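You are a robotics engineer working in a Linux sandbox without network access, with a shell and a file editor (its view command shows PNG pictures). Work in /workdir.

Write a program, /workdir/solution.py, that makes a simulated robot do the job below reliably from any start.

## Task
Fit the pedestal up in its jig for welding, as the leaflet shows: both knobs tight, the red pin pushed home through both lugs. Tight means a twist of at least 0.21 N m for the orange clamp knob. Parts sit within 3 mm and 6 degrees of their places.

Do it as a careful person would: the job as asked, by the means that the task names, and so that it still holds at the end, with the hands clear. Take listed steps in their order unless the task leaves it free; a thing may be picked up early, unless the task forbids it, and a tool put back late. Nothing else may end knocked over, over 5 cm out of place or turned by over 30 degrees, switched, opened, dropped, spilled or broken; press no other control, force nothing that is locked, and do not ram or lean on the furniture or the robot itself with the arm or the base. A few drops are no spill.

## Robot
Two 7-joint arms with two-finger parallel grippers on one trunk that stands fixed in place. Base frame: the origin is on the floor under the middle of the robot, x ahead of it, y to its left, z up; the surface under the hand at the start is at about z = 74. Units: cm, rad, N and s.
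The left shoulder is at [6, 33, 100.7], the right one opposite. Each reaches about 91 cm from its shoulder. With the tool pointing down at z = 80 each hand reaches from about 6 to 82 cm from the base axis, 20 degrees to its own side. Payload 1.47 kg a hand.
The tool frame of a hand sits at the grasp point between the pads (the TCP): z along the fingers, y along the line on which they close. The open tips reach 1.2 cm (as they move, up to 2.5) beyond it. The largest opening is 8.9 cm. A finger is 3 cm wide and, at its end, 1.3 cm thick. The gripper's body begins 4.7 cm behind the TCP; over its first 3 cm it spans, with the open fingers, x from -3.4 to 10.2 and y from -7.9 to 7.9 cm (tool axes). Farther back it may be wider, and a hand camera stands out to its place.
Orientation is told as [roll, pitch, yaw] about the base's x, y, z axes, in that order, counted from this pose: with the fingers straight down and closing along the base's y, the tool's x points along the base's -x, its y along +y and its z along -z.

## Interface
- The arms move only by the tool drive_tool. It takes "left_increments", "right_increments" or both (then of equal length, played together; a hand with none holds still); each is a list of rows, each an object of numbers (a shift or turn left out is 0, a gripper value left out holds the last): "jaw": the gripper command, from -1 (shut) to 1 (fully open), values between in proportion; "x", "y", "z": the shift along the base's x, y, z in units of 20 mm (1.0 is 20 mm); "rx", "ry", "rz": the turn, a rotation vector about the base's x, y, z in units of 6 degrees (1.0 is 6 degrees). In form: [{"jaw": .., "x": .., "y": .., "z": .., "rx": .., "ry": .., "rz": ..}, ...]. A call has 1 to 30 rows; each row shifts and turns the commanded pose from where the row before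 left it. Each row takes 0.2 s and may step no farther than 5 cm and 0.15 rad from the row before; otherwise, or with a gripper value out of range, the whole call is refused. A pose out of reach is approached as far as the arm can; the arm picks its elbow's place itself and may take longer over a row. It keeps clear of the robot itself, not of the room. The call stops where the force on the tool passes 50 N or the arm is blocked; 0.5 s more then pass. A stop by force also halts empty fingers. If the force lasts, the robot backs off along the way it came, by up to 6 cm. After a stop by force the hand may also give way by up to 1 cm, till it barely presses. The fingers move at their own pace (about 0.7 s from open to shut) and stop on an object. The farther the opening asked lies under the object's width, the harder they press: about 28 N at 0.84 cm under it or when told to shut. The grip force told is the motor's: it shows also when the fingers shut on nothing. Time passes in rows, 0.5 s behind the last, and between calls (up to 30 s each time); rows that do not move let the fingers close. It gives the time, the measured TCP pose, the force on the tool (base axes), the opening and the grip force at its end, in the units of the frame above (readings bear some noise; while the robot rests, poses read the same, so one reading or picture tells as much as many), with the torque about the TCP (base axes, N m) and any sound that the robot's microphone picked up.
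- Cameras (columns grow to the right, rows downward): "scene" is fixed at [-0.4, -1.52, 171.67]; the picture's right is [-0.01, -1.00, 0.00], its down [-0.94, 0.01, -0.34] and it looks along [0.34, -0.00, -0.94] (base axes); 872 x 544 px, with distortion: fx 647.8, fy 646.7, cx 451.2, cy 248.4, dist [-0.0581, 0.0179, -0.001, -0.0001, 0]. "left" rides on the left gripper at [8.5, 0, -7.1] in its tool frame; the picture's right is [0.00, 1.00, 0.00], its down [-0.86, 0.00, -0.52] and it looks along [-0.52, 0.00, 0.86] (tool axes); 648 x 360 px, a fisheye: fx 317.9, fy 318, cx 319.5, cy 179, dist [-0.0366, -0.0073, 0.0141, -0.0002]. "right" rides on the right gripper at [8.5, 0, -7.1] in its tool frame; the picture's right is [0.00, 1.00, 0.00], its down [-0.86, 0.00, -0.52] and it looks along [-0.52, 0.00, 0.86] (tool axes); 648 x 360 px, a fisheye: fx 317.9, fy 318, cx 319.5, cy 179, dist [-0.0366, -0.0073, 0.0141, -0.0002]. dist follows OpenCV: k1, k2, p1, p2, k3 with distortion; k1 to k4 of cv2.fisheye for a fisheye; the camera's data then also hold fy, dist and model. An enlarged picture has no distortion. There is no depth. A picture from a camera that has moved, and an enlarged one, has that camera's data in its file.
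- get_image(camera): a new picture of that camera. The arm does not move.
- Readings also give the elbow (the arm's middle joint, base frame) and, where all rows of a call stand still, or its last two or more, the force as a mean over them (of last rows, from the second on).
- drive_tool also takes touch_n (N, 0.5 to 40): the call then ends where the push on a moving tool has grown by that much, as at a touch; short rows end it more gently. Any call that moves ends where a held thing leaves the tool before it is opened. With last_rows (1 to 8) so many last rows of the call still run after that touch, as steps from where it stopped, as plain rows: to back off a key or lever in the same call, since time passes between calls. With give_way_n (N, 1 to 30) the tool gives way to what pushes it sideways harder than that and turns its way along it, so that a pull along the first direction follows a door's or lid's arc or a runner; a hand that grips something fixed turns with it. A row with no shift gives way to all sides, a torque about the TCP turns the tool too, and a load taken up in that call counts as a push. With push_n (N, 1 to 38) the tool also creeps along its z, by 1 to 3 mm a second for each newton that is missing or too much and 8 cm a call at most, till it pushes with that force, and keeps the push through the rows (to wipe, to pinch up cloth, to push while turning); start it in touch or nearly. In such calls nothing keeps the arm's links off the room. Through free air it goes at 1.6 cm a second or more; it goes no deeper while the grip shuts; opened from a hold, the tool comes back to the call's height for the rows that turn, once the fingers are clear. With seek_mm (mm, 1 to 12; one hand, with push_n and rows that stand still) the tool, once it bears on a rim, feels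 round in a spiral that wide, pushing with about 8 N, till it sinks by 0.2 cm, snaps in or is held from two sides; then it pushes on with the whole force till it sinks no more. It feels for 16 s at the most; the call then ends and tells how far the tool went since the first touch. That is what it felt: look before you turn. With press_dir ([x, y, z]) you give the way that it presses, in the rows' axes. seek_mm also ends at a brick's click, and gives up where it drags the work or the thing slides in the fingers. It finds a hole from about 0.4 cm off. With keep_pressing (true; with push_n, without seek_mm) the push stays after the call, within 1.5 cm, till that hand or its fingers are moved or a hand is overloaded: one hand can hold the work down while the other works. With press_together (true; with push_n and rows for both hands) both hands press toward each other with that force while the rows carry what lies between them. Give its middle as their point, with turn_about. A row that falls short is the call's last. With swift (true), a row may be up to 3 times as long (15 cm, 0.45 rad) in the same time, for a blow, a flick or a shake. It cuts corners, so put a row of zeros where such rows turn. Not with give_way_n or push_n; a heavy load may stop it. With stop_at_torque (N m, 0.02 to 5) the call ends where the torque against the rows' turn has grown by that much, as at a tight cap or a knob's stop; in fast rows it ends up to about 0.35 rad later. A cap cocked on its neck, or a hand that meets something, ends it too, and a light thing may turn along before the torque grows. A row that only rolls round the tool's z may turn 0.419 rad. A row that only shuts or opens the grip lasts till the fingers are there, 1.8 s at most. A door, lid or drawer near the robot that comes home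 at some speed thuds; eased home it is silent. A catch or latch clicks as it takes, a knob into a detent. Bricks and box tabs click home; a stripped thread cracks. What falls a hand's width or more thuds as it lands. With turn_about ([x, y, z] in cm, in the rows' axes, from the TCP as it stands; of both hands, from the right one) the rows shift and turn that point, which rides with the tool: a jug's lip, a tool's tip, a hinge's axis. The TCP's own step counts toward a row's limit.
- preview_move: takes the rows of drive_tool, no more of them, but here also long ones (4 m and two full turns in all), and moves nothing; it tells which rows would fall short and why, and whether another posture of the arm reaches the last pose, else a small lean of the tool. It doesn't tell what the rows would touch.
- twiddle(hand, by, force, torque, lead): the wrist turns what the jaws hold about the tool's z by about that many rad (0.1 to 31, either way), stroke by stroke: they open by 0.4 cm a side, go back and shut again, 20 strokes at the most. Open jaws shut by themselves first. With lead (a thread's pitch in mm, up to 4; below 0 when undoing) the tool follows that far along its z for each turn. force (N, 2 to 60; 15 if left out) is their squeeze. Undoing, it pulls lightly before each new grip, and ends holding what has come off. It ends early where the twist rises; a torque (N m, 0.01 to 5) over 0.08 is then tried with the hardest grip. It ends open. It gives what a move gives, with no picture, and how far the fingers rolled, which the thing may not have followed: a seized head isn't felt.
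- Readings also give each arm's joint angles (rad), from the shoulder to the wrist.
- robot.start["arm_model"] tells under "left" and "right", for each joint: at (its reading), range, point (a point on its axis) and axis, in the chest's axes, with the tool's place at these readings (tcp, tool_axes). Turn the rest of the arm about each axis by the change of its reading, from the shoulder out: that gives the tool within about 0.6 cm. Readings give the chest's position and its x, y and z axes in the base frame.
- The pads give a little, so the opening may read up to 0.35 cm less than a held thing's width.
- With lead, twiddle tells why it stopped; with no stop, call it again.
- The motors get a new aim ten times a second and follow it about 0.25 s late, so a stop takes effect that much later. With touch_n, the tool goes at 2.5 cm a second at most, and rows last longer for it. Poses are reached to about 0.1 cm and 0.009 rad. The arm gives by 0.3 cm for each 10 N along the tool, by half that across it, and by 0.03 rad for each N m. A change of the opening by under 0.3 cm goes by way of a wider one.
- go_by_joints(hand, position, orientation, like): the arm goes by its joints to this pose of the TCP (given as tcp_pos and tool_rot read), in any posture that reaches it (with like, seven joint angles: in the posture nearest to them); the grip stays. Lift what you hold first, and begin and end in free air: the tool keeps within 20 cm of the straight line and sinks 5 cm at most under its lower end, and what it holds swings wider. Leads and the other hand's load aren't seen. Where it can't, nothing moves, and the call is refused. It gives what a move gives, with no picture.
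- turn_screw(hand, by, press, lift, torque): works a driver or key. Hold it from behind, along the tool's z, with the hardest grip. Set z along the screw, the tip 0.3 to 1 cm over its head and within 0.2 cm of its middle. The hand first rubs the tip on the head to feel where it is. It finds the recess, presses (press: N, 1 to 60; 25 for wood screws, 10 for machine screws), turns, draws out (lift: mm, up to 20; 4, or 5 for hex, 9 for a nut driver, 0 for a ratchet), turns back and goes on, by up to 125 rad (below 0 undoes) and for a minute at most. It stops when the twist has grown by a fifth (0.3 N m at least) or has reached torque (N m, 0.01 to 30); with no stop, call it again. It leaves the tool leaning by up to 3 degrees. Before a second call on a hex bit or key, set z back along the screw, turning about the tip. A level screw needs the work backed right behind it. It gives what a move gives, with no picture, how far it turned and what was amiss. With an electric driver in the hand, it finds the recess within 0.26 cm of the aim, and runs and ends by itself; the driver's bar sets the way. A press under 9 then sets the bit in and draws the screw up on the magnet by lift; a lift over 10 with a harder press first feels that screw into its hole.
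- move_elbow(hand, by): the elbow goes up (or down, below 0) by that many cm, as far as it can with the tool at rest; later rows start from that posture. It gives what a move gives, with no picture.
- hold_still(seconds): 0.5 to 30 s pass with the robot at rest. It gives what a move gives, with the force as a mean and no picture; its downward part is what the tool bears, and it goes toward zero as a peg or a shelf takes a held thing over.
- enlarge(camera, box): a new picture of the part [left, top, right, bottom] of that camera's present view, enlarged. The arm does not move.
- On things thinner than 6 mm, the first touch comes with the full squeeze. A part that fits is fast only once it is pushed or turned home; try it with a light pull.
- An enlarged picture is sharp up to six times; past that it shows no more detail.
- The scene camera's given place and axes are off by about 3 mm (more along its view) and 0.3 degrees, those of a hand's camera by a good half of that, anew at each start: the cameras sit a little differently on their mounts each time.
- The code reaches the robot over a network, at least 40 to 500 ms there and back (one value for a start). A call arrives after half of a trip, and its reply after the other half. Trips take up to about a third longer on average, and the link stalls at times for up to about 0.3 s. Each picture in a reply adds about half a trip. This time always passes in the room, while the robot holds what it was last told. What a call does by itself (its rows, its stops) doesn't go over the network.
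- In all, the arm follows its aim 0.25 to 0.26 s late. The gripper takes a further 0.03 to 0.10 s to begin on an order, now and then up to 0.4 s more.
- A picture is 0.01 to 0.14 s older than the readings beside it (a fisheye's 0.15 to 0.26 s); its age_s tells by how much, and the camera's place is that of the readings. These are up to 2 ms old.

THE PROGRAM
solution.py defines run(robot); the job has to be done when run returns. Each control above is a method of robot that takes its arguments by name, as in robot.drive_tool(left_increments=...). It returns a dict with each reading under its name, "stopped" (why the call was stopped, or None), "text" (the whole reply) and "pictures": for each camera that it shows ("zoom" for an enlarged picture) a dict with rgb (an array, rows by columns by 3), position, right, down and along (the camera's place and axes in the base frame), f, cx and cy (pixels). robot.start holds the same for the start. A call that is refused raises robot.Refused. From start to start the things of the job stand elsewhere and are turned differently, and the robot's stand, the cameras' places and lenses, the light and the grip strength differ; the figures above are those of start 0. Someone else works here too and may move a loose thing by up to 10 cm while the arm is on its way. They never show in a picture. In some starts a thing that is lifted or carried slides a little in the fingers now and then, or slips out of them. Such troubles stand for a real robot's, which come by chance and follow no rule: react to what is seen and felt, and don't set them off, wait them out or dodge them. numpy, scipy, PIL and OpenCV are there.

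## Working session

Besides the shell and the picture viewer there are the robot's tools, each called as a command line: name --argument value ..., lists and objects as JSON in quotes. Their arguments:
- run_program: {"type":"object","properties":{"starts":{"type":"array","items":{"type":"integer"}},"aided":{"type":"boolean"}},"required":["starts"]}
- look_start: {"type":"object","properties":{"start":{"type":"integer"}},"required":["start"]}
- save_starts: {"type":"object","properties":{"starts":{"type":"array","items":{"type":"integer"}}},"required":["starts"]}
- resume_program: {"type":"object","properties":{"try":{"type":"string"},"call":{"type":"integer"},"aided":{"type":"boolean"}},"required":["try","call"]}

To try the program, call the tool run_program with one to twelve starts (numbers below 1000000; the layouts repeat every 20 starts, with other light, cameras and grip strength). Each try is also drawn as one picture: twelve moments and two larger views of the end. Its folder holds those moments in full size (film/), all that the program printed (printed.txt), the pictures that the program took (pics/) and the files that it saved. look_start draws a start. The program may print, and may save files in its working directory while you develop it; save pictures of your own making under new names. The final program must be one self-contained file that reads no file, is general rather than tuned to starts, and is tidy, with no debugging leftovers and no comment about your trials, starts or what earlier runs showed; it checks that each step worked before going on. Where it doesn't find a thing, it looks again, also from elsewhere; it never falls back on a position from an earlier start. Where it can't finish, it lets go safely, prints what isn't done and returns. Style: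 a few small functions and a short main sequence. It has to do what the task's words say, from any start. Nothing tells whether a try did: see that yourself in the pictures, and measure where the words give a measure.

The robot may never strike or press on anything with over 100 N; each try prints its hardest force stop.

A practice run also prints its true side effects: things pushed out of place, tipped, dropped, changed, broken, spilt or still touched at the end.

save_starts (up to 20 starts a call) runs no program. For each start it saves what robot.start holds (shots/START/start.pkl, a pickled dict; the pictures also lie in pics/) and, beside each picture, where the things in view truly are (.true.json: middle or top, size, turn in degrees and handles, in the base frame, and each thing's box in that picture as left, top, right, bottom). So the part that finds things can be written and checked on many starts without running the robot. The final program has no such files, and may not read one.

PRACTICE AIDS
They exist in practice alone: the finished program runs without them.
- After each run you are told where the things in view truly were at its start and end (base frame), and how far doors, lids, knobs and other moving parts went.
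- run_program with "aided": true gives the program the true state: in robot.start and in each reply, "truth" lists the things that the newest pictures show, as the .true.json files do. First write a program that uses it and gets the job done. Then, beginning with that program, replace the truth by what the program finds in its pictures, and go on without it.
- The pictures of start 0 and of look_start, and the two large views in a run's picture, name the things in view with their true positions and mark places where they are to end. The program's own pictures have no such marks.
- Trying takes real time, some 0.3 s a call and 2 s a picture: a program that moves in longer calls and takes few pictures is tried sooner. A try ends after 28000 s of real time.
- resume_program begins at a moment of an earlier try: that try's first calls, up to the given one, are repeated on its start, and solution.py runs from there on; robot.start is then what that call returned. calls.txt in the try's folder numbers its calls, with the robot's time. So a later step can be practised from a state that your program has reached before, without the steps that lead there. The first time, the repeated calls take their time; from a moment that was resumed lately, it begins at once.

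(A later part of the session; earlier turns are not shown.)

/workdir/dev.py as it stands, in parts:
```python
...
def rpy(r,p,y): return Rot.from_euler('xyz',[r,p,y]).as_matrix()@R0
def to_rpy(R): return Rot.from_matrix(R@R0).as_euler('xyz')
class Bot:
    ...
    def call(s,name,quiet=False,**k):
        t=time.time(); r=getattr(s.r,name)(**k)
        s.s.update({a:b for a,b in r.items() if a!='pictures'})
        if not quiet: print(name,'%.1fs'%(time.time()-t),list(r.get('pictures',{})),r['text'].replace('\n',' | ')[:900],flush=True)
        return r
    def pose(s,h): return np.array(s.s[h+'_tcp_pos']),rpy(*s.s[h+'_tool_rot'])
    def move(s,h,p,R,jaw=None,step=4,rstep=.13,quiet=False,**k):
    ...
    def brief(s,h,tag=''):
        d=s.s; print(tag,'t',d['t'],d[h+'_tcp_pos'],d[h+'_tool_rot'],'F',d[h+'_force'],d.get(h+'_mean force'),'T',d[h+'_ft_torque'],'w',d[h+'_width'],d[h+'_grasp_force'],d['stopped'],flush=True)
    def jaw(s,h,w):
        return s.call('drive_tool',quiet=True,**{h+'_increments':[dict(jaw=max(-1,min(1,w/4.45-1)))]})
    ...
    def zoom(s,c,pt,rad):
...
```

View /workdir/my/m2.png

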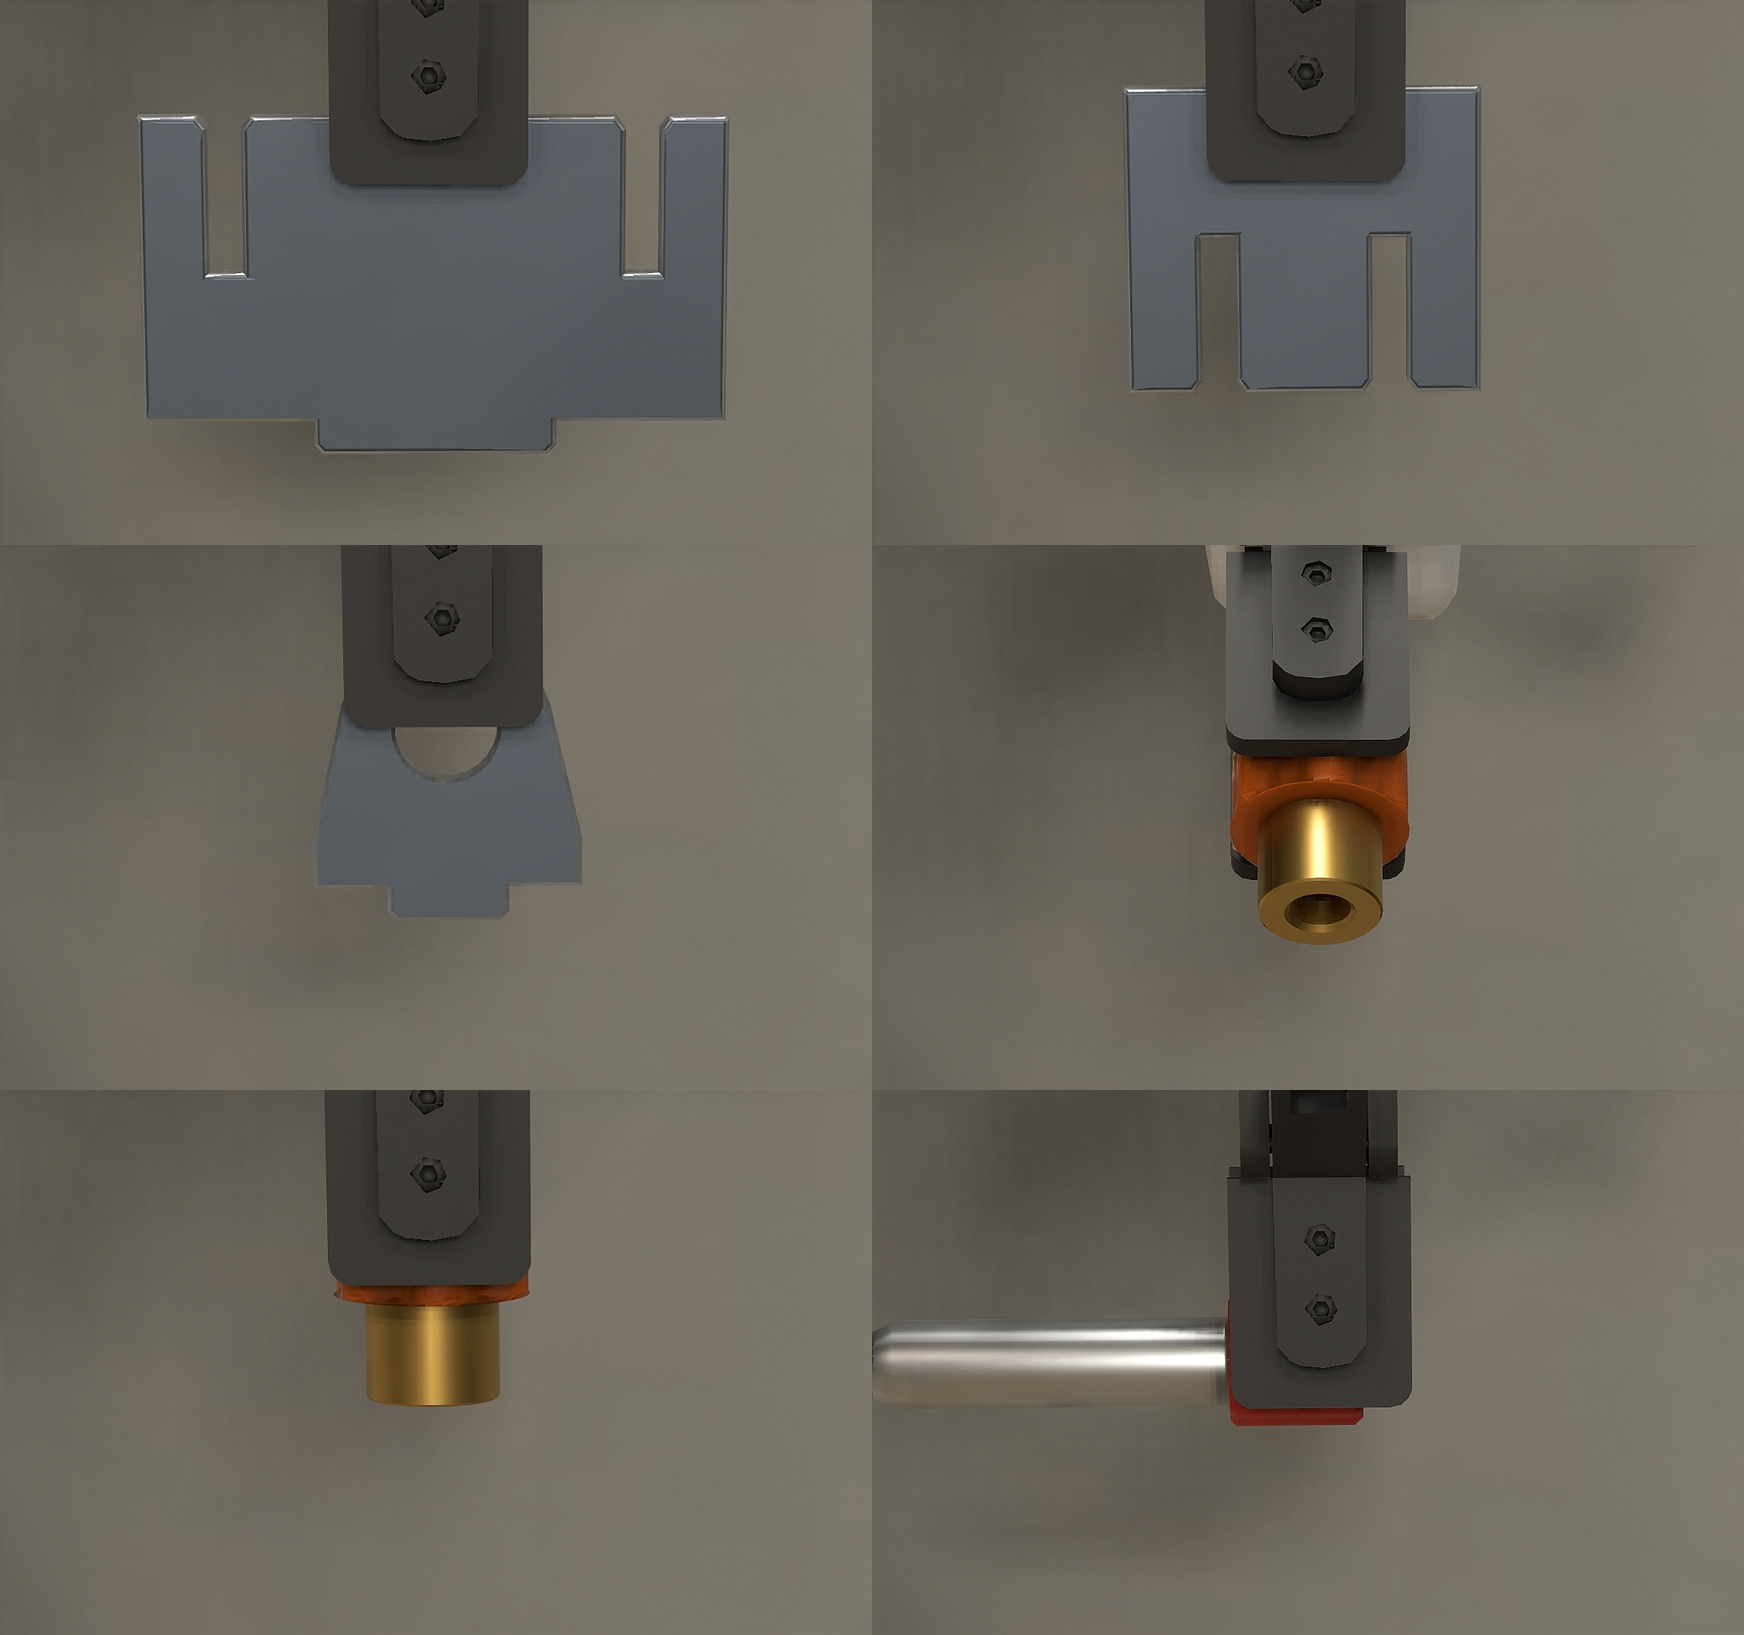

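View /workdir/my/m.png

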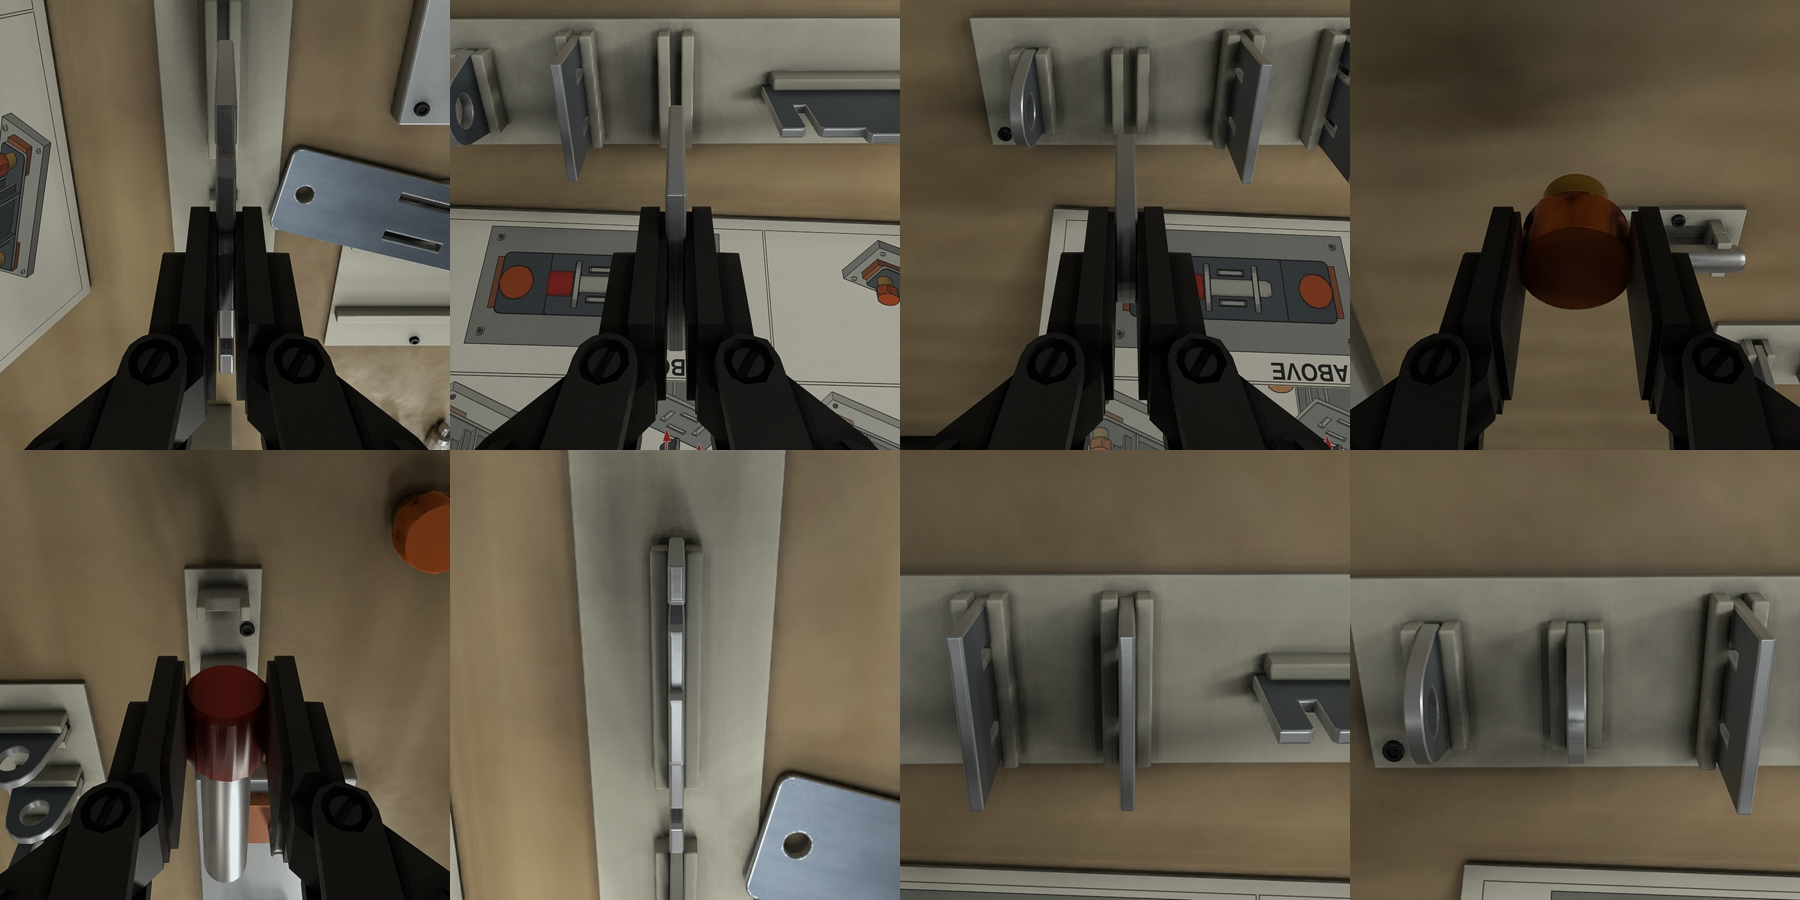

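```bash
cd /workdir; cat > kin.py <<'E'
import numpy as np, cv2
def rot(v): return cv2.Rodrigues(np.asarray(v,float))[0]
def rotvec(R):
    from scipy.spatial.transform import Rotation
    return Rotation.from_matrix(R).as_rotvec()
def frame(p=(0,0,0),R=np.eye(3)):
    T=np.eye(4);T[:3,:3]=R;T[:3,3]=p;return T
class Kin:
    def __init__(s,start,hand):
        m=start['arm_model'][hand]; C=np.array(start['chest axes']).T; c=np.array(start['chest position'])
        s.at=np.array(m['at']); s.lo,s.hi=np.array(m['range']).T
        s.point=np.array(m['point'])@C.T+c; s.axis=np.array(m['axis'])@C.T; s.axis/=np.linalg.norm(s.axis,axis=1)[:,None]
        s.tool=frame(C@m['tcp']+c,C@np.array(m['tool_axes']).T)
    def fk(s,q):
        R=np.eye(3);t=np.zeros(3);P=[];A=[]
        for p,a,d in zip(s.point,s.axis,q-s.at):
            P.append(R@p+t);A.append(R@a); r=rot(a*d); t=t+R@(p-r@p); R=R@r
        return frame(t,R)@s.tool,np.array(P),np.array(A)
    def ik(s,T,q,free=(0,1,3,4,5,6)):
        q=np.array(q,float); free=list(free)
        for _ in range(40):
            F,P,A=s.fk(q); e=np.r_[(T[:3,3]-F[:3,3])/30,rotvec(T[:3,:3]@F[:3,:3].T)]
            if np.linalg.norm(e)<1e-3: q[6]=(q[6]+np.pi)%(2*np.pi)-np.pi; return q
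            J=np.c_[np.cross(A,F[:3,3]-P)/30,A].T[:,free]
            d=J.T@np.linalg.solve(J@J.T+1e-3*np.eye(6),e); q[free]+=d*min(1,.5/np.abs(d).max())
E
python3 - <<'E'
import pickle,time,numpy as np
from kin import *
from dev import rpy
np.set_printoptions(precision=2,suppress=True,linewidth=150)
for s in range(20):
    d=pickle.load(open(f'shots/{s}/start.pkl','rb'))
    o=[]
    for h in('left','right'):
        k=Kin(d,h); F,P,A=k.fk(np.array([0,0,0,1.57,0,1.57,0])); 
        c=d['pictures'][h]; R=rpy(*d[h+'_tool_rot']); o.append((c['position']-d[h+'_tcp_pos'])@R); o.append(c['along']@R)
    if s<2: print(P,F)
    print(s,*o,c['f'],c['cx'],c['cy'],c['rgb'].shape,d['right_elbow'])
for h in('left','right'):
    k=Kin(d,h)
    for p,r in (([45,-15,82],[0,0,1.57]),([45,-15,82],[0,0,0]),([62.5,8,81.5],[0,0,1.57]),([62.5,-9,81.5],[0,0,1.57]),([62.5,-18.5,81],[0,0,0]),([22,-22,78],[0,0,0])):
        t=time.time();q=k.ik(frame(p,rpy(*r)),[0,0,0,1.57,0,1.57,0]); print(h,p,r,q,round(time.time()-t,3))
E
```

```text
[[  6.01 -32.99 100.7 ]
 [  6.01 -32.99 100.7 ]
 [  6.02 -32.99 130.  ]
 [ 11.27 -32.99 130.  ]
 [ 45.51 -32.97 137.77]
 [ 45.51 -32.97 137.77]
 [ 53.13 -32.96 128.09]] [[  1.     0.     0.    53.15]
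 [  0.    -1.    -0.   -32.96]
 [  0.     0.    -1.   113.11]
 [  0.     0.     0.     1.  ]]
0 [ 8.54 -0.02 -7.04] [-0.52 -0.    0.86] [ 8.49 -0.03 -7.08] [-0.52 -0.    0.86] 317.9 319.5 179.0 (360, 648, 3) [13.88, -20.83, 126.73]
[[  5.99 -33.   100.7 ]
 [  5.99 -33.   100.7 ]
 [  5.99 -33.   130.  ]
 [ 11.24 -33.   130.  ]
 [ 45.49 -33.   137.78]
 [ 45.49 -33.   137.78]
 [ 53.1  -33.   128.09]] [[  1.     0.     0.    53.13]
 [  0.    -1.     0.   -33.  ]
 [  0.    -0.    -1.   113.11]
 [  0.     0.     0.     1.  ]]
1 [ 8.53 -0.01 -7.01] [-0.52  0.    0.86] [ 8.51 -0.03 -7.07] [-0.52  0.    0.86] 317.9 319.5 179.0 (360, 648, 3) [5.6, -25.47, 129.63]
2 [ 8.52  0.05 -7.05] [-0.52  0.    0.86] [ 8.53  0.02 -7.1 ] [-0.52  0.    0.86] 317.9 319.5 179.0 (360, 648, 3) [2.43, -17.06, 125.27]
3 [ 8.46 -0.05 -7.02] [-0.52  0.    0.86] [ 8.45  0.05 -7.09] [-0.52  0.    0.86] 317.9 319.5 179.0 (360, 648, 3) [6.24, -25.52, 129.5]
4 [ 8.52 -0.01 -7.06] [-0.52  0.    0.86] [ 8.54 -0.03 -7.08] [-0.52  0.    0.86] 317.9 319.5 179.0 (360, 648, 3) [2.96, -17.08, 126.05]
5 [ 8.55 -0.02 -7.02] [-0.52  0.    0.86] [ 8.53 -0.03 -7.08] [-0.52  0.    0.86] 317.9 319.5 179.0 (360, 648, 3) [0.68, -45.02, 127.05]
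6 [ 8.51  0.01 -7.05] [-0.52  0.    0.86] [ 8.55 -0.01 -7.07] [-0.52  0.    0.86] 317.9 319.5 179.0 (360, 648, 3) [4.71, -20.53, 127.57]
7 [ 8.47  0.03 -7.05] [-0.52  0.    0.86] [ 8.54  0.02 -7.09] [-0.52  0.    0.85] 317.9 319.5 179.0 (360, 648, 3) [3.42, -17.03, 125.44]
8 [ 8.56  0.01 -7.06] [-0.52  0.    0.86] [ 8.53 -0.04 -7.08] [-0.52  0.    0.86] 317.9 319.5 179.0 (360, 648, 3) [-7.36, -36.73, 126.76]
9 [ 8.47 -0.02 -7.07] [-0.52  0.    0.86] [ 8.44  0.05 -7.12] [-0.52  0.    0.86] 317.9 319.5 179.0 (360, 648, 3) [11.9, -18.79, 126.39]
10 [ 8.53 -0.02 -7.04] [-0.52  0.    0.86] [ 8.48 -0.03 -7.09] [-0.52  0.    0.86] 317.9 319.5 179.0 (360, 648, 3) [4.53, -22.9, 128.65]
11 [ 8.48  0.   -7.02] [-0.52  0.    0.86] [ 8.49  0.01 -7.1 ] [-0.52  0.    0.86] 317.9 319.5 179.0 (360, 648, 3) [5.93, -25.59, 129.73]
12 [ 8.5  -0.04 -7.05] [-0.52  0.    0.86] [ 8.48  0.01 -7.07] [-0.52 -0.    0.86] 317.9 319.5 179.0 (360, 648, 3) [6.78, -26.76, 129.75]
13 [ 8.52 -0.01 -7.05] [-0.52 -0.    0.86] [ 8.49 -0.05 -7.09] [-0.52 -0.    0.86] 317.9 319.5 179.0 (360, 648, 3) [6.66, -24.03, 129.05]
14 [ 8.44 -0.02 -7.03] [-0.52 -0.    0.86] [ 8.47  0.04 -7.08] [-0.52  0.    0.86] 317.9 319.5 179.0 (360, 648, 3) [6.81, -27.3, 129.83]
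15 [ 8.53  0.   -7.03] [-0.52  0.    0.86] [ 8.55 -0.02 -7.1 ] [-0.52  0.    0.86] 317.9 319.5 179.0 (360, 648, 3) [-1.75, -35.64, 129.38]
16 [ 8.52 -0.   -7.03] [-0.52 -0.    0.86] [ 8.55 -0.03 -7.07] [-0.52  0.    0.86] 317.9 319.5 179.0 (360, 648, 3) [8.58, -24.74, 129.28]
17 [ 8.51 -0.05 -7.03] [-0.52 -0.    0.86] [ 8.48 -0.03 -7.09] [-0.52 -0.    0.86] 317.9 319.5 179.0 (360, 648, 3) [4.78, -23.69, 128.89]
18 [ 8.5   0.04 -7.03] [-0.52  0.    0.86] [ 8.55 -0.02 -7.1 ] [-0.52  0.    0.86] 317.9 319.5 179.0 (360, 648, 3) [9.14, -22.36, 128.29]
19 [ 8.48  0.02 -7.05] [-0.52  0.    0.86] [ 8.55  0.02 -7.1 ] [-0.52  0.    0.86] 317.9 319.5 179.0 (360, 648, 3) [4.06, -23.46, 128.73]
left [45, -15, 82] [0, 0, 1.57] [ 0.89  0.66  0.    1.55  0.    0.94 -0.68] 0.005
left [45, -15, 82] [0, 0, 0] [ 0.89  0.66  0.    1.55  0.    0.94 -2.25] 0.005
left [62.5, 8, 81.5] [0, 0, 1.57] [ 0.42  0.66  0.    1.55  0.    0.93 -1.16] 0.004
left [62.5, -9, 81.5] [0, 0, 1.57] [ 0.64  1.05  0.    0.88  0.    1.22 -0.93] 0.006
left [62.5, -18.5, 81] [0, 0, 0] None 0.029
left [22, -22, 78] [0, 0, 0] [ 1.29  0.58  0.    1.8   0.    0.76 -1.85] 0.007
right [45, -15, 82] [0, 0, 1.57] [ 0.43  0.11  0.    2.38 -0.    0.65  2.  ] 0.004
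right [45, -15, 82] [0, 0, 0] [ 0.43  0.11  0.    2.38 -0.    0.65 -2.71] 0.005
right [62.5, 8, 81.5] [0, 0, 1.57] [ 0.63  1.01  0.    0.95 -0.    1.18  2.2 ] 0.007
right [62.5, -9, 81.5] [0, 0, 1.57] [ 0.4   0.65  0.    1.58 -0.    0.92  1.97] 0.005
right [62.5, -18.5, 81] [0, 0, 0] [ 0.25  0.56  0.    1.74 -0.    0.84 -2.89] 0.006
right [22, -22, 78] [0, 0, 0] [ 0.6  -0.63  0.    3.21 -0.    0.57 -2.54] 0.006
```

```bash
cd /workdir; cat > solution.py <<'E'
import sys; sys.path.insert(0,'/workdir')
from dev import *
from kin import *
import pickle
def run(robot):
    b=Bot(robot); q=dict(quiet=True); H=np.pi/2
    K={h:Kin(robot.start,h) for h in('left','right')}
    T={}
    for t in robot.start['truth']: T.setdefault(t['name'].split()[-2 if 'plate' in t['name'] else -1],[]).append(t)
    pin=np.array(T['pin'][0]['centre']); J=pin+[-3.5,24.5,0]; wall=pin[1]-19
    log=[]
    def go(h,p,R):
        best=None
        for j3 in (0,.4,-.4,.8,-.8):
            qq=K[h].ik(frame(p,R),[0,0,j3,1.9,0,1.2,0])
            if qq is None or (qq<K[h].lo+.05).any() or (qq>K[h].hi-.05).any(): continue
            P=K[h].fk(qq)[1]; c=abs(j3)+max(0,wall+11-P[2:,1].min())
            if best is None or c<best[0]: best=c,qq
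        if best is None: print('no ik',h,p); return False
        try: b.call('go_by_joints',quiet=True,hand=h,position=list(map(float,p)),orientation=list(map(float,to_rpy(R))),like=list(map(float,best[1])))
        except robot.Refused as e: print('refused',h,p,best,e); return False
        b.call('hold_still',seconds=.7,**q)
        print(h,np.round(p,1),np.round(best[1],2),np.round(b.s[h+'_joint angles']-best[1],2),b.s['t'],b.s['stopped'])
        return True
    def keep(tag,h,r):
        if r is None: return
        P=list(r['pictures'].values())[0]; log.append(dict(tag=tag,hand=h,pic=P,pos=b.s[h+'_tcp_pos'],rot=b.s[h+'_tool_rot'],width=b.s[h+'_width'],truth=r.get('truth')))
    def view(tag,h,pt,yaw,tilt,d,rad,roll=0,off=.33):
        R=rot([0,0,yaw])@rpy(roll,tilt,0); p=pt-R@(np.array([8.5,0,-7.1])+d*np.array([-np.sin(off),0,np.cos(off)]))
        if go(h,p,R): keep(tag,h,b.zoom(h,pt,rad))
    for h,y in(('left',20),('right',-27)):
        go(h,[33,y,110],rot([0,0,-.35 if h=='left' else .35])@rpy(0,.3,0))
    for h in('left','right'):
        keep('survey',h,b.call('get_image',camera=h,**q))
        keep('surveyz',h,b.call('enlarge',camera=h,box=[150,0,490,240],**q))
    park={'left':([30,38,110],rpy(0,0,.4)),'right':([32,-33,112],rpy(0,0,.3))}
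    for h,o in(('right','left'),('left','right')):
        go(o,*park[o])
        for yaw,tilt,roll in((.3,.3,0),(H,0,0),(H,0,-.4),(np.pi,.3,0),(-H,0,0),(0.3,-.3,0)):
            view('jig',h,J,yaw,tilt,32,14,roll)
        if h=='right':
            for dy in(0,-20): view('rack',h,np.array([pin[0]+12,pin[1]+41+dy,77]),.7,-.2,30,13)
            view('pin',h,pin,-H,0,22,7)
    for n in('foot','top'):
        t=T[n][0]; c=np.array(t['centre']); a=np.radians(t['yaw']); a=(a-.5)%np.pi+.5
        for da,tilt in((0,.3),(H,0)): view(n,'left',c,a+da,tilt,28,12 if n=='foot' else 8)
    go('left',*park['left'])
    h='right'; p=np.array(T['rib'][0]['centre'])+[0,0,3.6]; R=rpy(0,0,0)
    go(h,p+[0,0,9],R); b.jaw(h,2.2); b.move(h,p+[0,0,3],R,**q);b.move(h,p,R,step=1,**q); b.jaw(h,0); b.move(h,p+[0,0,8],R,step=2,**q); b.brief(h,'up')
    S=J+[0,0,12]
    b.move(h,S,R,**q); b.brief(h,'show')
    view('held','left',S-[0,0,4],-.8,-.2,34,7,off=.9)
    for i in range(3):
        b.move(h,p+[0,0,8],R,step=2,**q); b.brief(h,'back');b.move(h,S,R,step=2,**q); b.call('hold_still',seconds=.5,**q); b.brief(h,'show')
        keep('held','left',b.zoom('left',S-[0,0,4],7)); log[-1]['other']=b.pose('right')
        print([ (t['centre'],t['tilt']) for t in b.s['truth'] if 'rib' in t['name']])
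    pickle.dump(log,open('log.pkl','wb'))
E
```

```text
(no output)
```

run_program --starts '[0,7,13,16]' --aided true

```text
start 0: the program ran to its end; ended at 178 s after 94 calls; force stops 0; side effects: none; picture: runs/005_start0/film.png
truly, at the start (base frame, cm): long foot plate middle [26.6, 17.5, 75.0], turned 113.0 degrees; short top plate middle [41.4, 25.8, 75.7], turned -94.0 degrees; long web middle [52.5, 18.0, 77.5], turned -90.0 degrees; cross rib middle [52.5, -3.5, 76.9], turned -90.0 degrees; eye lug middle [52.5, -14.0, 76.8], turned -90.0 degrees; long web middle [52.5, 6.0, 77.5], turned -90.0 degrees; cross rib middle [52.5, -8.5, 76.9], turned -90.0 degrees; eye lug middle [52.5, -19.0, 76.8], turned -90.0 degrees; red gauge pin middle [40.4, -27.0, 76.4], turned 0.0 degrees; orange clamp knob middle [43.2, -35.6, 75.6], turned -47.0 degrees; orange clamp knob middle [61.3, -19.9, 75.6], turned 80.0 degrees; pedestal leaflet middle [68.6, 5.1, 87.3], turned -91.0 degrees; blue plug middle [39.3, 45.2, 74.8], turned 0.0 degrees; red plug middle [34.9, 45.8, 74.8], turned 0.0 degrees; yellow plug middle [43.7, 47.2, 74.8], turned 0.0 degrees; white plug middle [30.5, 44.9, 74.8], turned 0.0 degrees
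truly, at the end (base frame, cm): long foot plate middle [26.6, 17.5, 75.0], turned 113.0 degrees; short top plate middle [41.4, 25.8, 75.7], turned -94.0 degrees; long web middle [52.5, 18.0, 77.5], turned -90.0 degrees; cross rib middle [40.0, -2.7, 77.9], turned -90.0 degrees; eye lug middle [52.5, -14.0, 76.8], turned -90.0 degrees; long web middle [52.5, 6.0, 77.5], turned -90.0 degrees; cross rib middle [52.5, -8.5, 76.9], turned -90.0 degrees; eye lug middle [52.5, -19.0, 76.8], turned -90.0 degrees; red gauge pin middle [40.4, -27.0, 76.4], turned 0.0 degrees; orange clamp knob middle [43.2, -35.6, 75.6], turned -47.0 degrees; orange clamp knob middle [61.3, -19.9, 75.6], turned 80.0 degrees; pedestal leaflet middle [68.6, 5.1, 87.3], turned -91.0 degrees; white plug middle [30.5, 44.9, 74.8], turned 0.0 degrees; green plug middle [26.1, 47.8, 74.8], turned 0.0 degrees; red plug middle [34.9, 45.8, 74.8], turned 0.0 degrees; blue plug middle [39.3, 45.2, 74.8], turned 0.0 degrees
.23  0.    2.27 -0.32  0.98  1.22] [-0.05 -0.    0.05 -0.    0.01 -0.   -0.  ] 93.7 None
left [36.9 -0.6 99.6] [ 0.83 -0.06  0.    2.03 -0.    1.18  2.4 ] [-0.03  0.    0.03 -0.   -0.   -0.    0.  ] 98.0 None
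left [28.7 -5.1 98. ] [ 1.17 -0.12  0.    2.17 -0.34  1.09 -1.51] [-0.04  0.    0.04  0.    0.   -0.   -0.  ] 105.2 None
left [24.6 22.3 93.7] [ 0.29 -1.26  0.    3.02  0.25  1.2  -0.95] [ 0.01 -0.01 -0.01  0.   -0.01 -0.    0.01] 109.6 None
left [27.1 17.7 94.4] [ 0.63 -0.74  0.    2.73 -0.    1.15  1.03] [-0.02 -0.    0.01  0.    0.01  0.   -0.01] 114.7 None
left [41.8 31.  94.4] [-0.11 -0.31  0.    2.44  0.33  1.09 -1.92] [ 0.02 -0.   -0.02  0.   -0.01 -0.    0.  ] 120.9 None
left [42.  25.8 95.1] [ 0.2  -0.33  0.    2.42 -0.    1.05  0.13] [-0.02 -0.    0.02  0.    0.01  0.   -0.01] 126.1 None
left [ 30  38 110] [-0.2  -0.78  0.    2.3  -0.    1.62 -2.95] [ 0.06 -0.   -0.04  0.   -0.02 -0.    0.04] 132.5 None
right [52.5 -3.5 89.5] [ 0.56  0.34  0.    1.82 -0.    0.99 -2.58] [-0.07  0.01  0.08 -0.01 -0.03  0.01  0.02] 141.0 None
up t 148.1 [52.59, -3.63, 88.62] [0.0, 0.002, 0.005] F [0.1, 0.3, -1.7] [-0.05, -0.14, -0.01] T [0.03, 0.04, -0.01] w 0.51 27.2 None
show t 149.8 [36.79, -2.22, 88.51] [0.0, 0.0, -0.005] F [-0.4, 0.0, -0.7] [-0.05, -0.14, -0.01] T [-0.01, -0.03, 0.03] w 0.51 27.0 None
left [22.6 12.2 94.6] [ 0.47 -1.01  0.4   2.86  0.4   1.08  2.91] [-0.03 -0.01  0.03 -0.    0.03  0.01 -0.02] 158.8 None
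back t 161.6 [52.77, -3.69, 88.34] [0.0, -0.003, 0.004] F [0.3, 1.2, -0.1] [0.12, 0.18, -0.67] T [0.0, 0.0, 0.01] w 0.51 27.3 None
show t 165.3 [36.75, -2.55, 88.44] [0.0, 0.002, 0.003] F [0.3, 0.5, -0.6] [0.1, -0.04, -0.95] T [-0.01, -0.01, 0.0] w 0.51 27.4 None
[([36.9, -2.6, 84.9], 0), ([52.5, -8.5, 76.9], 0)]
back t 168.1 [52.57, -3.46, 88.46] [-0.002, -0.003, -0.005] F [0.0, -0.4, -0.3] [0.1, -0.04, -0.95] T [-0.02, -0.02, 0.03] w 0.51 27.2 None
show t 171.7 [36.9, -2.45, 88.53] [0.0, 0.002, 0.002] F [-0.1, -0.2, -0.6] [0.04, -0.04, -1.16] T [0.01, -0.02, 0.02] w 0.51 27.1 None
[([37.1, -2.4, 85.0], 0), ([52.5, -8.5, 76.9], 0)]
back t 174.4 [48.14, -3.26, 88.24] [0.0, 0.002, 0.0] F [0.7, -0.5, 0.9] [0.04, -0.04, -1.16] T [0.04, -0.02, -0.02] w 0.01 22.8 stopped in row 8 (right hand): the held thing left the tool; the commanded pose is now the measured one
show t 177.6 [36.85, -2.41, 88.4] [0.0, 0.002, 0.002] F [0.6, 0.6, -0.7] [-0.29, -0.25, -0.17] T [0.01, 0.01, 0.0] w 0.01 22.9 None
[([40.0, -2.7, 77.9], 0), ([52.5, -8.5, 76.9], 0)]

start 7: the program ran to its end; ended at 177 s after 94 calls; force stops 0; side effects: pd rib0 is still touched; picture: runs/005_start7/film.png
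truly, at the start (base frame, cm): long foot plate middle [53.7, -10.0, 75.3], turned -90.0 degrees; short top plate middle [50.5, 10.4, 75.7], turned 41.0 degrees; long web middle [62.5, 8.0, 77.5], turned -90.0 degrees; cross rib middle [62.5, -13.5, 76.9], turned -90.0 degrees; eye lug middle [62.5, -24.0, 76.8], turned -90.0 degrees; long web middle [62.5, -4.0, 77.5], turned -90.0 degrees; cross rib middle [62.5, -18.5, 76.9], turned -90.0 degrees; eye lug middle [62.5, -29.0, 76.8], turned -90.0 degrees; red gauge pin middle [50.4, -37.0, 76.4], turned 0.0 degrees; orange clamp knob middle [56.0, -42.7, 75.6], turned -51.0 degrees; orange clamp knob middle [36.7, -19.4, 75.6], turned -90.0 degrees; white plug middle [40.5, 34.9, 74.8], turned 0.0 degrees; red plug middle [44.9, 35.8, 74.8], turned 0.0 degrees; blue plug middle [49.3, 35.2, 74.8], turned 0.0 degrees
truly, at the end (base frame, cm): long foot plate middle [53.7, -10.0, 75.3], turned -90.0 degrees; short top plate middle [50.5, 10.4, 75.7], turned 41.0 degrees; long web middle [62.5, 8.0, 77.5], turned -90.0 degrees; cross rib middle [46.8, -12.3, 84.9], turned -90.0 degrees; eye lug middle [62.5, -24.0, 76.8], turned -90.0 degrees; long web middle [62.5, -4.0, 77.5], turned -90.0 degrees; cross rib middle [62.5, -18.5, 76.9], turned -90.0 degrees; eye lug middle [62.5, -29.0, 76.8], turned -90.0 degrees; red gauge pin middle [50.4, -37.0, 76.4], turned 0.0 degrees; orange clamp knob middle [56.0, -42.7, 75.6], turned -51.0 degrees; orange clamp knob middle [36.7, -19.4, 75.6], turned -90.0 degrees; pedestal leaflet middle [82.6, -9.8, 87.3], turned -90.0 degrees; white plug middle [40.5, 34.9, 74.8], turned 0.0 degrees; green plug middle [36.1, 37.8, 74.8], turned 0.0 degrees; red plug middle [44.9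, 35.8, 74.8], turned 0.0 degrees; blue plug middle [49.3, 35.2, 74.8], turned 0.0 degrees
2  0.   -0.   -0.    0.  ] 91.8 None
left [ 41.8 -12.5  99.1] [ 0.99  0.23  0.    1.75 -0.29  1.02  1.13] [ 0.02 -0.   -0.02  0.    0.   -0.   -0.  ] 96.3 None
left [ 46.9 -10.6  99.6] [0.82 0.43 0.   1.38 0.   1.32 2.39] [ 0.04  0.   -0.05 -0.    0.02  0.   -0.01] 100.7 None
left [ 38.7 -15.1  98. ] [ 1.08  0.32  0.    1.63 -0.32  1.15 -1.64] [-0.01 -0.    0.01  0.   -0.    0.    0.  ] 108.0 None
left [53.7 -4.8 94. ] [ 0.59  0.37  0.    1.7   0.31  0.93 -1.15] [-0.01 -0.    0.01  0.   -0.   -0.01  0.  ] 111.9 None
left [ 54.3 -10.   94.7] [0.73 0.65 0.   1.18 0.   1.31 0.73] [ 0.01 -0.   -0.02  0.    0.02 -0.   -0.01] 117.0 None
left [54.4 13.8 94.4] [ 0.27  0.31  0.    1.7   0.26  1.31 -2.25] [ 0.01  0.   -0.01 -0.    0.   -0.    0.  ] 123.3 None
left [50.9 10.  95.1] [ 0.47  0.13  0.    1.93  0.    1.08 -0.38] [ 0.08 -0.   -0.08  0.    0.01 -0.   -0.01] 128.3 None
left [ 30  38 110] [-0.21 -0.78  0.    2.3  -0.    1.62 -2.95] [ 0.06 -0.01 -0.04  0.   -0.02 -0.    0.03] 134.2 None
right [ 62.5 -13.5  89.5] [ 0.33  0.49  0.    1.59 -0.    1.06 -2.81] [-0.01  0.    0.01 -0.   -0.    0.    0.01] 143.0 None
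up t 150.7 [62.49, -13.67, 88.28] [-0.002, -0.002, -0.005] F [0.2, -0.1, -1.4] [-0.14, 0.83, 0.15] T [0.0, 0.0, 0.0] w 0.45 22.4 None
show t 152.3 [46.93, -12.45, 88.45] [-0.002, 0.0, 0.005] F [-0.1, 0.7, -1.4] [-0.14, 0.83, 0.15] T [0.0, 0.01, -0.02] w 0.45 21.3 None
left [32.6  2.2 94.6] [ 1.28 -0.35 -0.4   2.49 -0.21  0.79 -2.92] [-0.02  0.    0.02 -0.    0.02  0.   -0.01] 156.4 None
back t 159.4 [62.44, -13.56, 88.59] [0.002, 0.003, 0.003] F [0.1, 0.6, -0.5] [0.31, -0.07, -0.63] T [0.0, 0.03, 0.02] w 0.45 21.9 None
show t 163.0 [46.86, -12.48, 88.41] [-0.006, -0.005, -0.005] F [-0.3, 0.0, -2.1] [-0.05, 0.27, -0.92] T [0.02, 0.03, 0.02] w 0.45 22.0 None
[([46.8, -12.5, 85.0], 0), ([62.5, -18.5, 76.9], 0)]
back t 165.9 [62.49, -13.48, 88.35] [0.002, 0.002, 0.003] F [-0.2, 0.5, -0.2] [-0.05, 0.27, -0.92] T [-0.02, 0.04, -0.02] w 0.45 22.3 None
show t 169.7 [46.98, -12.55, 88.52] [0.002, 0.002, 0.003] F [0.0, 0.2, -0.9] [0.07, 0.0, -1.08] T [0.02, 0.0, -0.01] w 0.45 22.1 None
[([46.9, -12.5, 85.1], 0), ([62.5, -18.5, 76.9], 0)]
back t 172.6 [62.48, -13.66, 88.43] [-0.002, -0.005, -0.002] F [0.1, 1.1, -1.7] [0.07, 0.0, -1.08] T [-0.02, 0.06, 0.02] w 0.45 22.5 None
show t 176.3 [46.86, -12.28, 88.39] [0.003, 0.009, -0.003] F [-0.9, -0.5, -1.3] [0.32, -0.24, -0.97] T [0.02, -0.02, -0.02] w 0.45 21.9 None
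[([46.8, -12.3, 84.9], 1), ([62.5, -18.5, 76.9], 0)]

start 13: the program ran to its end; ended at 143 s after 87 calls; force stops 0; side effects: pd rib0 is still touched; picture: runs/005_start13/film.png
truly, at the start (base frame, cm): long foot plate middle [42.7, 15.2, 75.2], turned 57.0 degrees; short top plate middle [56.7, -1.4, 75.2], turned 97.0 degrees; long web middle [62.5, 3.0, 77.5], turned -90.0 degrees; cross rib middle [62.5, -18.5, 76.9], turned -90.0 degrees; eye lug middle [62.5, -29.0, 76.8], turned -90.0 degrees; long web middle [62.5, -9.0, 77.5], turned -90.0 degrees; cross rib middle [62.5, -23.5, 76.9], turned -90.0 degrees; eye lug middle [62.5, -34.0, 76.8], turned -90.0 degrees; red gauge pin middle [50.4, -42.0, 76.4], turned 0.0 degrees; orange clamp knob middle [62.2, -46.8, 75.6], turned 13.0 degrees; orange clamp knob middle [48.2, -33.1, 75.6], turned -78.0 degrees; blue plug middle [49.3, 30.2, 74.8], turned 0.0 degrees; white plug middle [40.5, 29.9, 74.8], turned 0.0 degrees; red plug middle [44.9, 30.8, 74.8], turned 0.0 degrees
truly, at the end (base frame, cm): long foot plate middle [42.7, 15.2, 75.2], turned 57.0 degrees; short top plate middle [56.7, -1.4, 75.2], turned 97.0 degrees; long web middle [62.5, 3.0, 77.5], turned -90.0 degrees; cross rib middle [47.0, -17.6, 84.8], turned -90.0 degrees; eye lug middle [62.5, -29.0, 76.8], turned -90.0 degrees; long web middle [62.5, -9.0, 77.5], turned -90.0 degrees; cross rib middle [62.5, -23.5, 76.9], turned -90.0 degrees; eye lug middle [62.5, -34.0, 76.8], turned -90.0 degrees; red gauge pin middle [50.4, -42.0, 76.4], turned 0.0 degrees; orange clamp knob middle [62.2, -46.8, 75.6], turned 13.0 degrees; orange clamp knob middle [48.2, -33.1, 75.6], turned -78.0 degrees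; pedestal leaflet middle [81.8, -19.9, 87.3], turned -81.0 degrees; white plug middle [40.5, 29.9, 74.8], turned 0.0 degrees; green plug middle [36.1, 32.8, 74.8], turned 0.0 degrees; red plug middle [44.9, 30.8, 74.8], turned 0.0 degrees; blue plug middle [49.3, 30.2, 74.8], turned 0.0 degrees
   1.54 -0.29  1.09  1.16] [ 0.01  0.   -0.01  0.    0.01 -0.01 -0.  ] 76.0 None
left [ 46.9 -15.6  99.6] [ 0.87  0.6   0.    1.12 -0.    1.42  2.44] [ 0.01  0.   -0.02 -0.01  0.01  0.01 -0.  ] 79.7 None
refused left [ 38.65154964 -20.0515447   97.98591295] (0, array([ 1.12318323,  0.48480277,  0.        ,  1.38617157, -0.31414099,
        1.24040172, -1.62090101])) it found no way there; nothing moved
left [45.5 19.5 93.9] [ 0.19 -0.06  0.    2.19  0.31  1.14 -2.1 ] [ 0.02 -0.   -0.02  0.   -0.   -0.    0.  ] 87.1 None
left [43.2 14.9 94.6] [ 0.45 -0.16  0.    2.28 -0.    1.02 -0.12] [-0. -0.  0.  0. -0. -0.  0.] 91.6 None
left [56.1  3.7 93.9] [ 0.45  0.28  0.    1.83  0.32  0.9  -1.19] [-0.03  0.    0.04 -0.   -0.01  0.    0.01] 95.0 None
left [57.3 -1.3 94.6] [ 0.59  0.53  0.    1.39 -0.    1.23  0.71] [ 0.03  0.   -0.04 -0.01  0.02  0.01 -0.01] 99.4 None
left [ 30  38 110] [-0.2  -0.78  0.    2.3  -0.    1.62 -2.95] [ 0.07 -0.   -0.05 -0.   -0.03 -0.    0.04] 105.8 None
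right [ 62.5 -18.5  89.5] [ 0.25  0.44  0.    1.66 -0.    1.04 -2.89] [-0.02  0.    0.02  0.   -0.01  0.    0.01] 114.3 None
up t 120.8 [62.37, -18.55, 88.5] [-0.005, -0.002, 0.002] F [-0.4, 0.6, -2.4] [0.12, 0.08, 0.07] T [-0.01, -0.02, -0.02] w 0.51 23.9 None
show t 122.4 [47.1, -17.49, 88.48] [0.001, 0.002, 0.002] F [0.8, 0.3, -1.6] [0.12, 0.08, 0.07] T [0.03, 0.01, -0.01] w 0.51 24.1 None
left [32.6 -2.8 94.6] [ 0.94 -0.19  0.    2.37 -0.04  0.76 -2.97] [-0.05  0.    0.05 -0.    0.02  0.   -0.01] 125.9 None
back t 128.2 [62.39, -18.63, 88.37] [0.004, -0.005, 0.002] F [-0.1, -0.5, -0.6] [-0.06, 0.0, -1.2] T [-0.01, 0.01, -0.04] w 0.51 24.5 None
show t 131.5 [46.87, -17.23, 88.45] [-0.009, 0.005, -0.005] F [0.1, -0.6, -2.7] [0.21, 0.06, -0.99] T [0.01, -0.03, -0.01] w 0.51 23.4 None
[([46.9, -17.3, 84.9], 0), ([62.5, -23.5, 76.9], 0)]
back t 133.8 [62.37, -18.59, 88.58] [0.004, -0.004, 0.005] F [1.2, 0.2, -0.8] [0.21, 0.06, -0.99] T [0.0, 0.02, -0.02] w 0.51 23.6 None
show t 137.1 [47.1, -17.44, 88.41] [0.002, 0.002, -0.004] F [-0.5, 0.2, -1.3] [-0.33, -0.31, -1.06] T [-0.01, -0.01, -0.01] w 0.51 24.2 None
[([47.2, -17.4, 84.8], 0), ([62.5, -23.5, 76.9], 0)]
back t 139.5 [62.34, -18.51, 88.53] [-0.005, -0.005, 0.005] F [-0.9, 1.3, -1.1] [-0.33, -0.31, -1.06] T [0.0, -0.01, 0.02] w 0.51 24.0 None
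show t 142.8 [46.9, -17.58, 88.39] [0.005, 0.011, -0.002] F [0.4, -0.1, -1.5] [0.04, -0.08, -1.02] T [-0.04, 0.01, 0.01] w 0.51 24.0 None
[([47.0, -17.6, 84.8], 1), ([62.5, -23.5, 76.9], 0)]

start 16: the program ran to its end; ended at 147 s after 92 calls; force stops 0; side effects: pd rib0 is still touched; picture: runs/005_start16/film.png
truly, at the start (base frame, cm): long foot plate middle [36.1, -17.3, 75.6], turned -15.0 degrees; short top plate middle [30.8, 15.8, 74.5], turned 0.0 degrees; long web middle [57.5, 3.0, 77.5], turned -90.0 degrees; cross rib middle [57.5, -18.5, 76.9], turned -90.0 degrees; eye lug middle [57.5, -29.0, 76.8], turned -90.0 degrees; long web middle [57.5, -9.0, 77.5], turned -90.0 degrees; cross rib middle [57.5, -23.5, 76.9], turned -90.0 degrees; eye lug middle [57.5, -34.0, 76.8], turned -90.0 degrees; red gauge pin middle [45.4, -42.0, 76.4], turned 0.0 degrees; orange clamp knob middle [35.0, -35.8, 75.6], turned 43.0 degrees; orange clamp knob middle [52.7, -43.1, 75.6], turned -113.0 degrees; pedestal leaflet middle [73.8, -11.3, 87.3], turned -86.0 degrees
truly, at the end (base frame, cm): long foot plate middle [36.1, -17.3, 75.6], turned -15.0 degrees; short top plate middle [30.8, 15.8, 74.5], turned 0.0 degrees; long web middle [57.5, 3.0, 77.5], turned -90.0 degrees; cross rib middle [41.6, -17.7, 84.8], turned -90.0 degrees; eye lug middle [57.5, -29.0, 76.8], turned -90.0 degrees; long web middle [57.5, -9.0, 77.5], turned -90.0 degrees; cross rib middle [57.5, -23.5, 76.9], turned -90.0 degrees; eye lug middle [57.5, -34.0, 76.8], turned -90.0 degrees; red gauge pin middle [45.4, -42.0, 76.4], turned 0.0 degrees; orange clamp knob middle [35.0, -35.8, 75.6], turned 43.0 degrees; orange clamp knob middle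 [52.7, -43.1, 75.6], turned -113.0 degrees; pedestal leaflet middle [73.8, -11.3, 87.3], turned -86.0 degrees; white plug middle [35.5, 29.9, 74.8], turned 0.0 degrees; green plug middle [31.1, 32.8, 74.8], turned 0.0 degrees; red plug middle [39.9, 30.8, 74.8], turned 0.0 degrees; blue plug middle [44.3, 30.2, 74.8], turned 0.0 degrees
9  0.    1.65 -0.31  1.08  1.24] [ 0.02  0.   -0.03 -0.    0.01 -0.   -0.01] 84.5 None
left [ 41.9 -15.6  99.6] [ 0.94  0.46  0.    1.34 -0.    1.34  2.51] [ 0.01  0.   -0.01 -0.    0.    0.   -0.  ] 88.1 None
refused left [ 33.65154964 -20.0515447   97.98591295] (0, array([ 1.19909466,  0.40939117,  0.        ,  1.49413915, -0.3178709 ,
        1.23205951, -1.53743864])) it found no way there; nothing moved
left [ 31.1 -16.   94.3] [ 1.17  0.16  0.    1.97 -0.32  0.84  1.11] [-0.08  0.    0.09  0.   -0.02  0.    0.02] 92.0 None
left [ 36.2 -16.7  95. ] [ 1.02  0.39  0.    1.58 -0.    1.17  2.33] [-0.01  0.    0.   -0.    0.    0.   -0.  ] 95.5 None
left [25.6 15.8 93.2] [ 0.9  -0.95  0.    2.93 -0.28  0.99  1.03] [-0.03 -0.    0.03  0.    0.03 -0.01 -0.02] 99.2 None
left [30.8 16.4 93.9] [ 0.59 -0.57  0.    2.64 -0.    1.07  2.16] [-0.03 -0.01  0.03  0.    0.02  0.   -0.02] 102.6 None
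left [ 30  38 110] [-0.2  -0.78  0.    2.3  -0.    1.62 -2.95] [ 0.07 -0.01 -0.04  0.   -0.03 -0.    0.04] 110.5 None
right [ 57.5 -18.5  89.5] [ 0.27  0.29  0.    1.89  0.    0.96 -2.87] [-0.04  0.    0.04 -0.01 -0.01  0.    0.01] 119.0 None
up t 125.3 [57.52, -18.81, 88.65] [0.003, 0.0, 0.0] F [-0.4, 1.5, -1.2] [0.0, 0.17, 0.02] T [0.02, 0.03, 0.0] w 0.5 20.6 None
show t 126.9 [41.81, -17.2, 88.33] [-0.004, -0.005, 0.0] F [-0.6, -0.1, -1.6] [0.0, 0.17, 0.02] T [-0.02, -0.01, 0.01] w 0.5 20.8 None
left [27.6 -2.8 94.6] [ 1.05 -0.28  0.    2.45 -0.07  0.78 -2.85] [-0.04  0.    0.04 -0.    0.02  0.   -0.01] 130.3 None
back t 132.6 [57.49, -18.86, 88.41] [-0.004, -0.004, 0.0] F [-0.2, -0.6, -0.7] [0.07, 0.12, -1.1] T [-0.03, 0.04, 0.01] w 0.5 21.4 None
show t 135.8 [41.91, -17.6, 88.18] [-0.002, 0.007, 0.0] F [0.2, 1.0, -0.4] [-0.3, -0.16, -1.03] T [-0.03, 0.02, 0.0] w 0.5 20.9 None
[([41.8, -17.6, 84.6], 0), ([57.5, -23.5, 76.9], 0)]
back t 138.1 [57.57, -18.21, 88.56] [0.004, 0.003, 0.002] F [-0.9, -0.2, -0.9] [-0.3, -0.16, -1.03] T [-0.01, 0.01, -0.01] w 0.5 21.0 None
show t 141.3 [41.6, -17.43, 88.59] [-0.003, -0.002, 0.002] F [0.1, -0.2, -1.2] [-0.08, -0.01, -0.86] T [0.05, -0.03, 0.0] w 0.5 21.1 None
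[([41.5, -17.4, 85.0], 0), ([57.5, -23.5, 76.9], 0)]
back t 143.6 [57.86, -18.48, 88.51] [0.0, -0.005, 0.002] F [0.4, 0.0, -0.7] [-0.08, -0.01, -0.86] T [-0.01, 0.01, 0.02] w 0.5 21.0 None
show t 146.8 [41.76, -17.68, 88.36] [0.004, 0.004, 0.002] F [0.3, 0.1, -0.5] [-0.06, 0.16, -0.78] T [0.01, 0.03, 0.02] w 0.5 20.9 None
[([41.6, -17.7, 84.8], 0), ([57.5, -23.5, 76.9], 0)]
```

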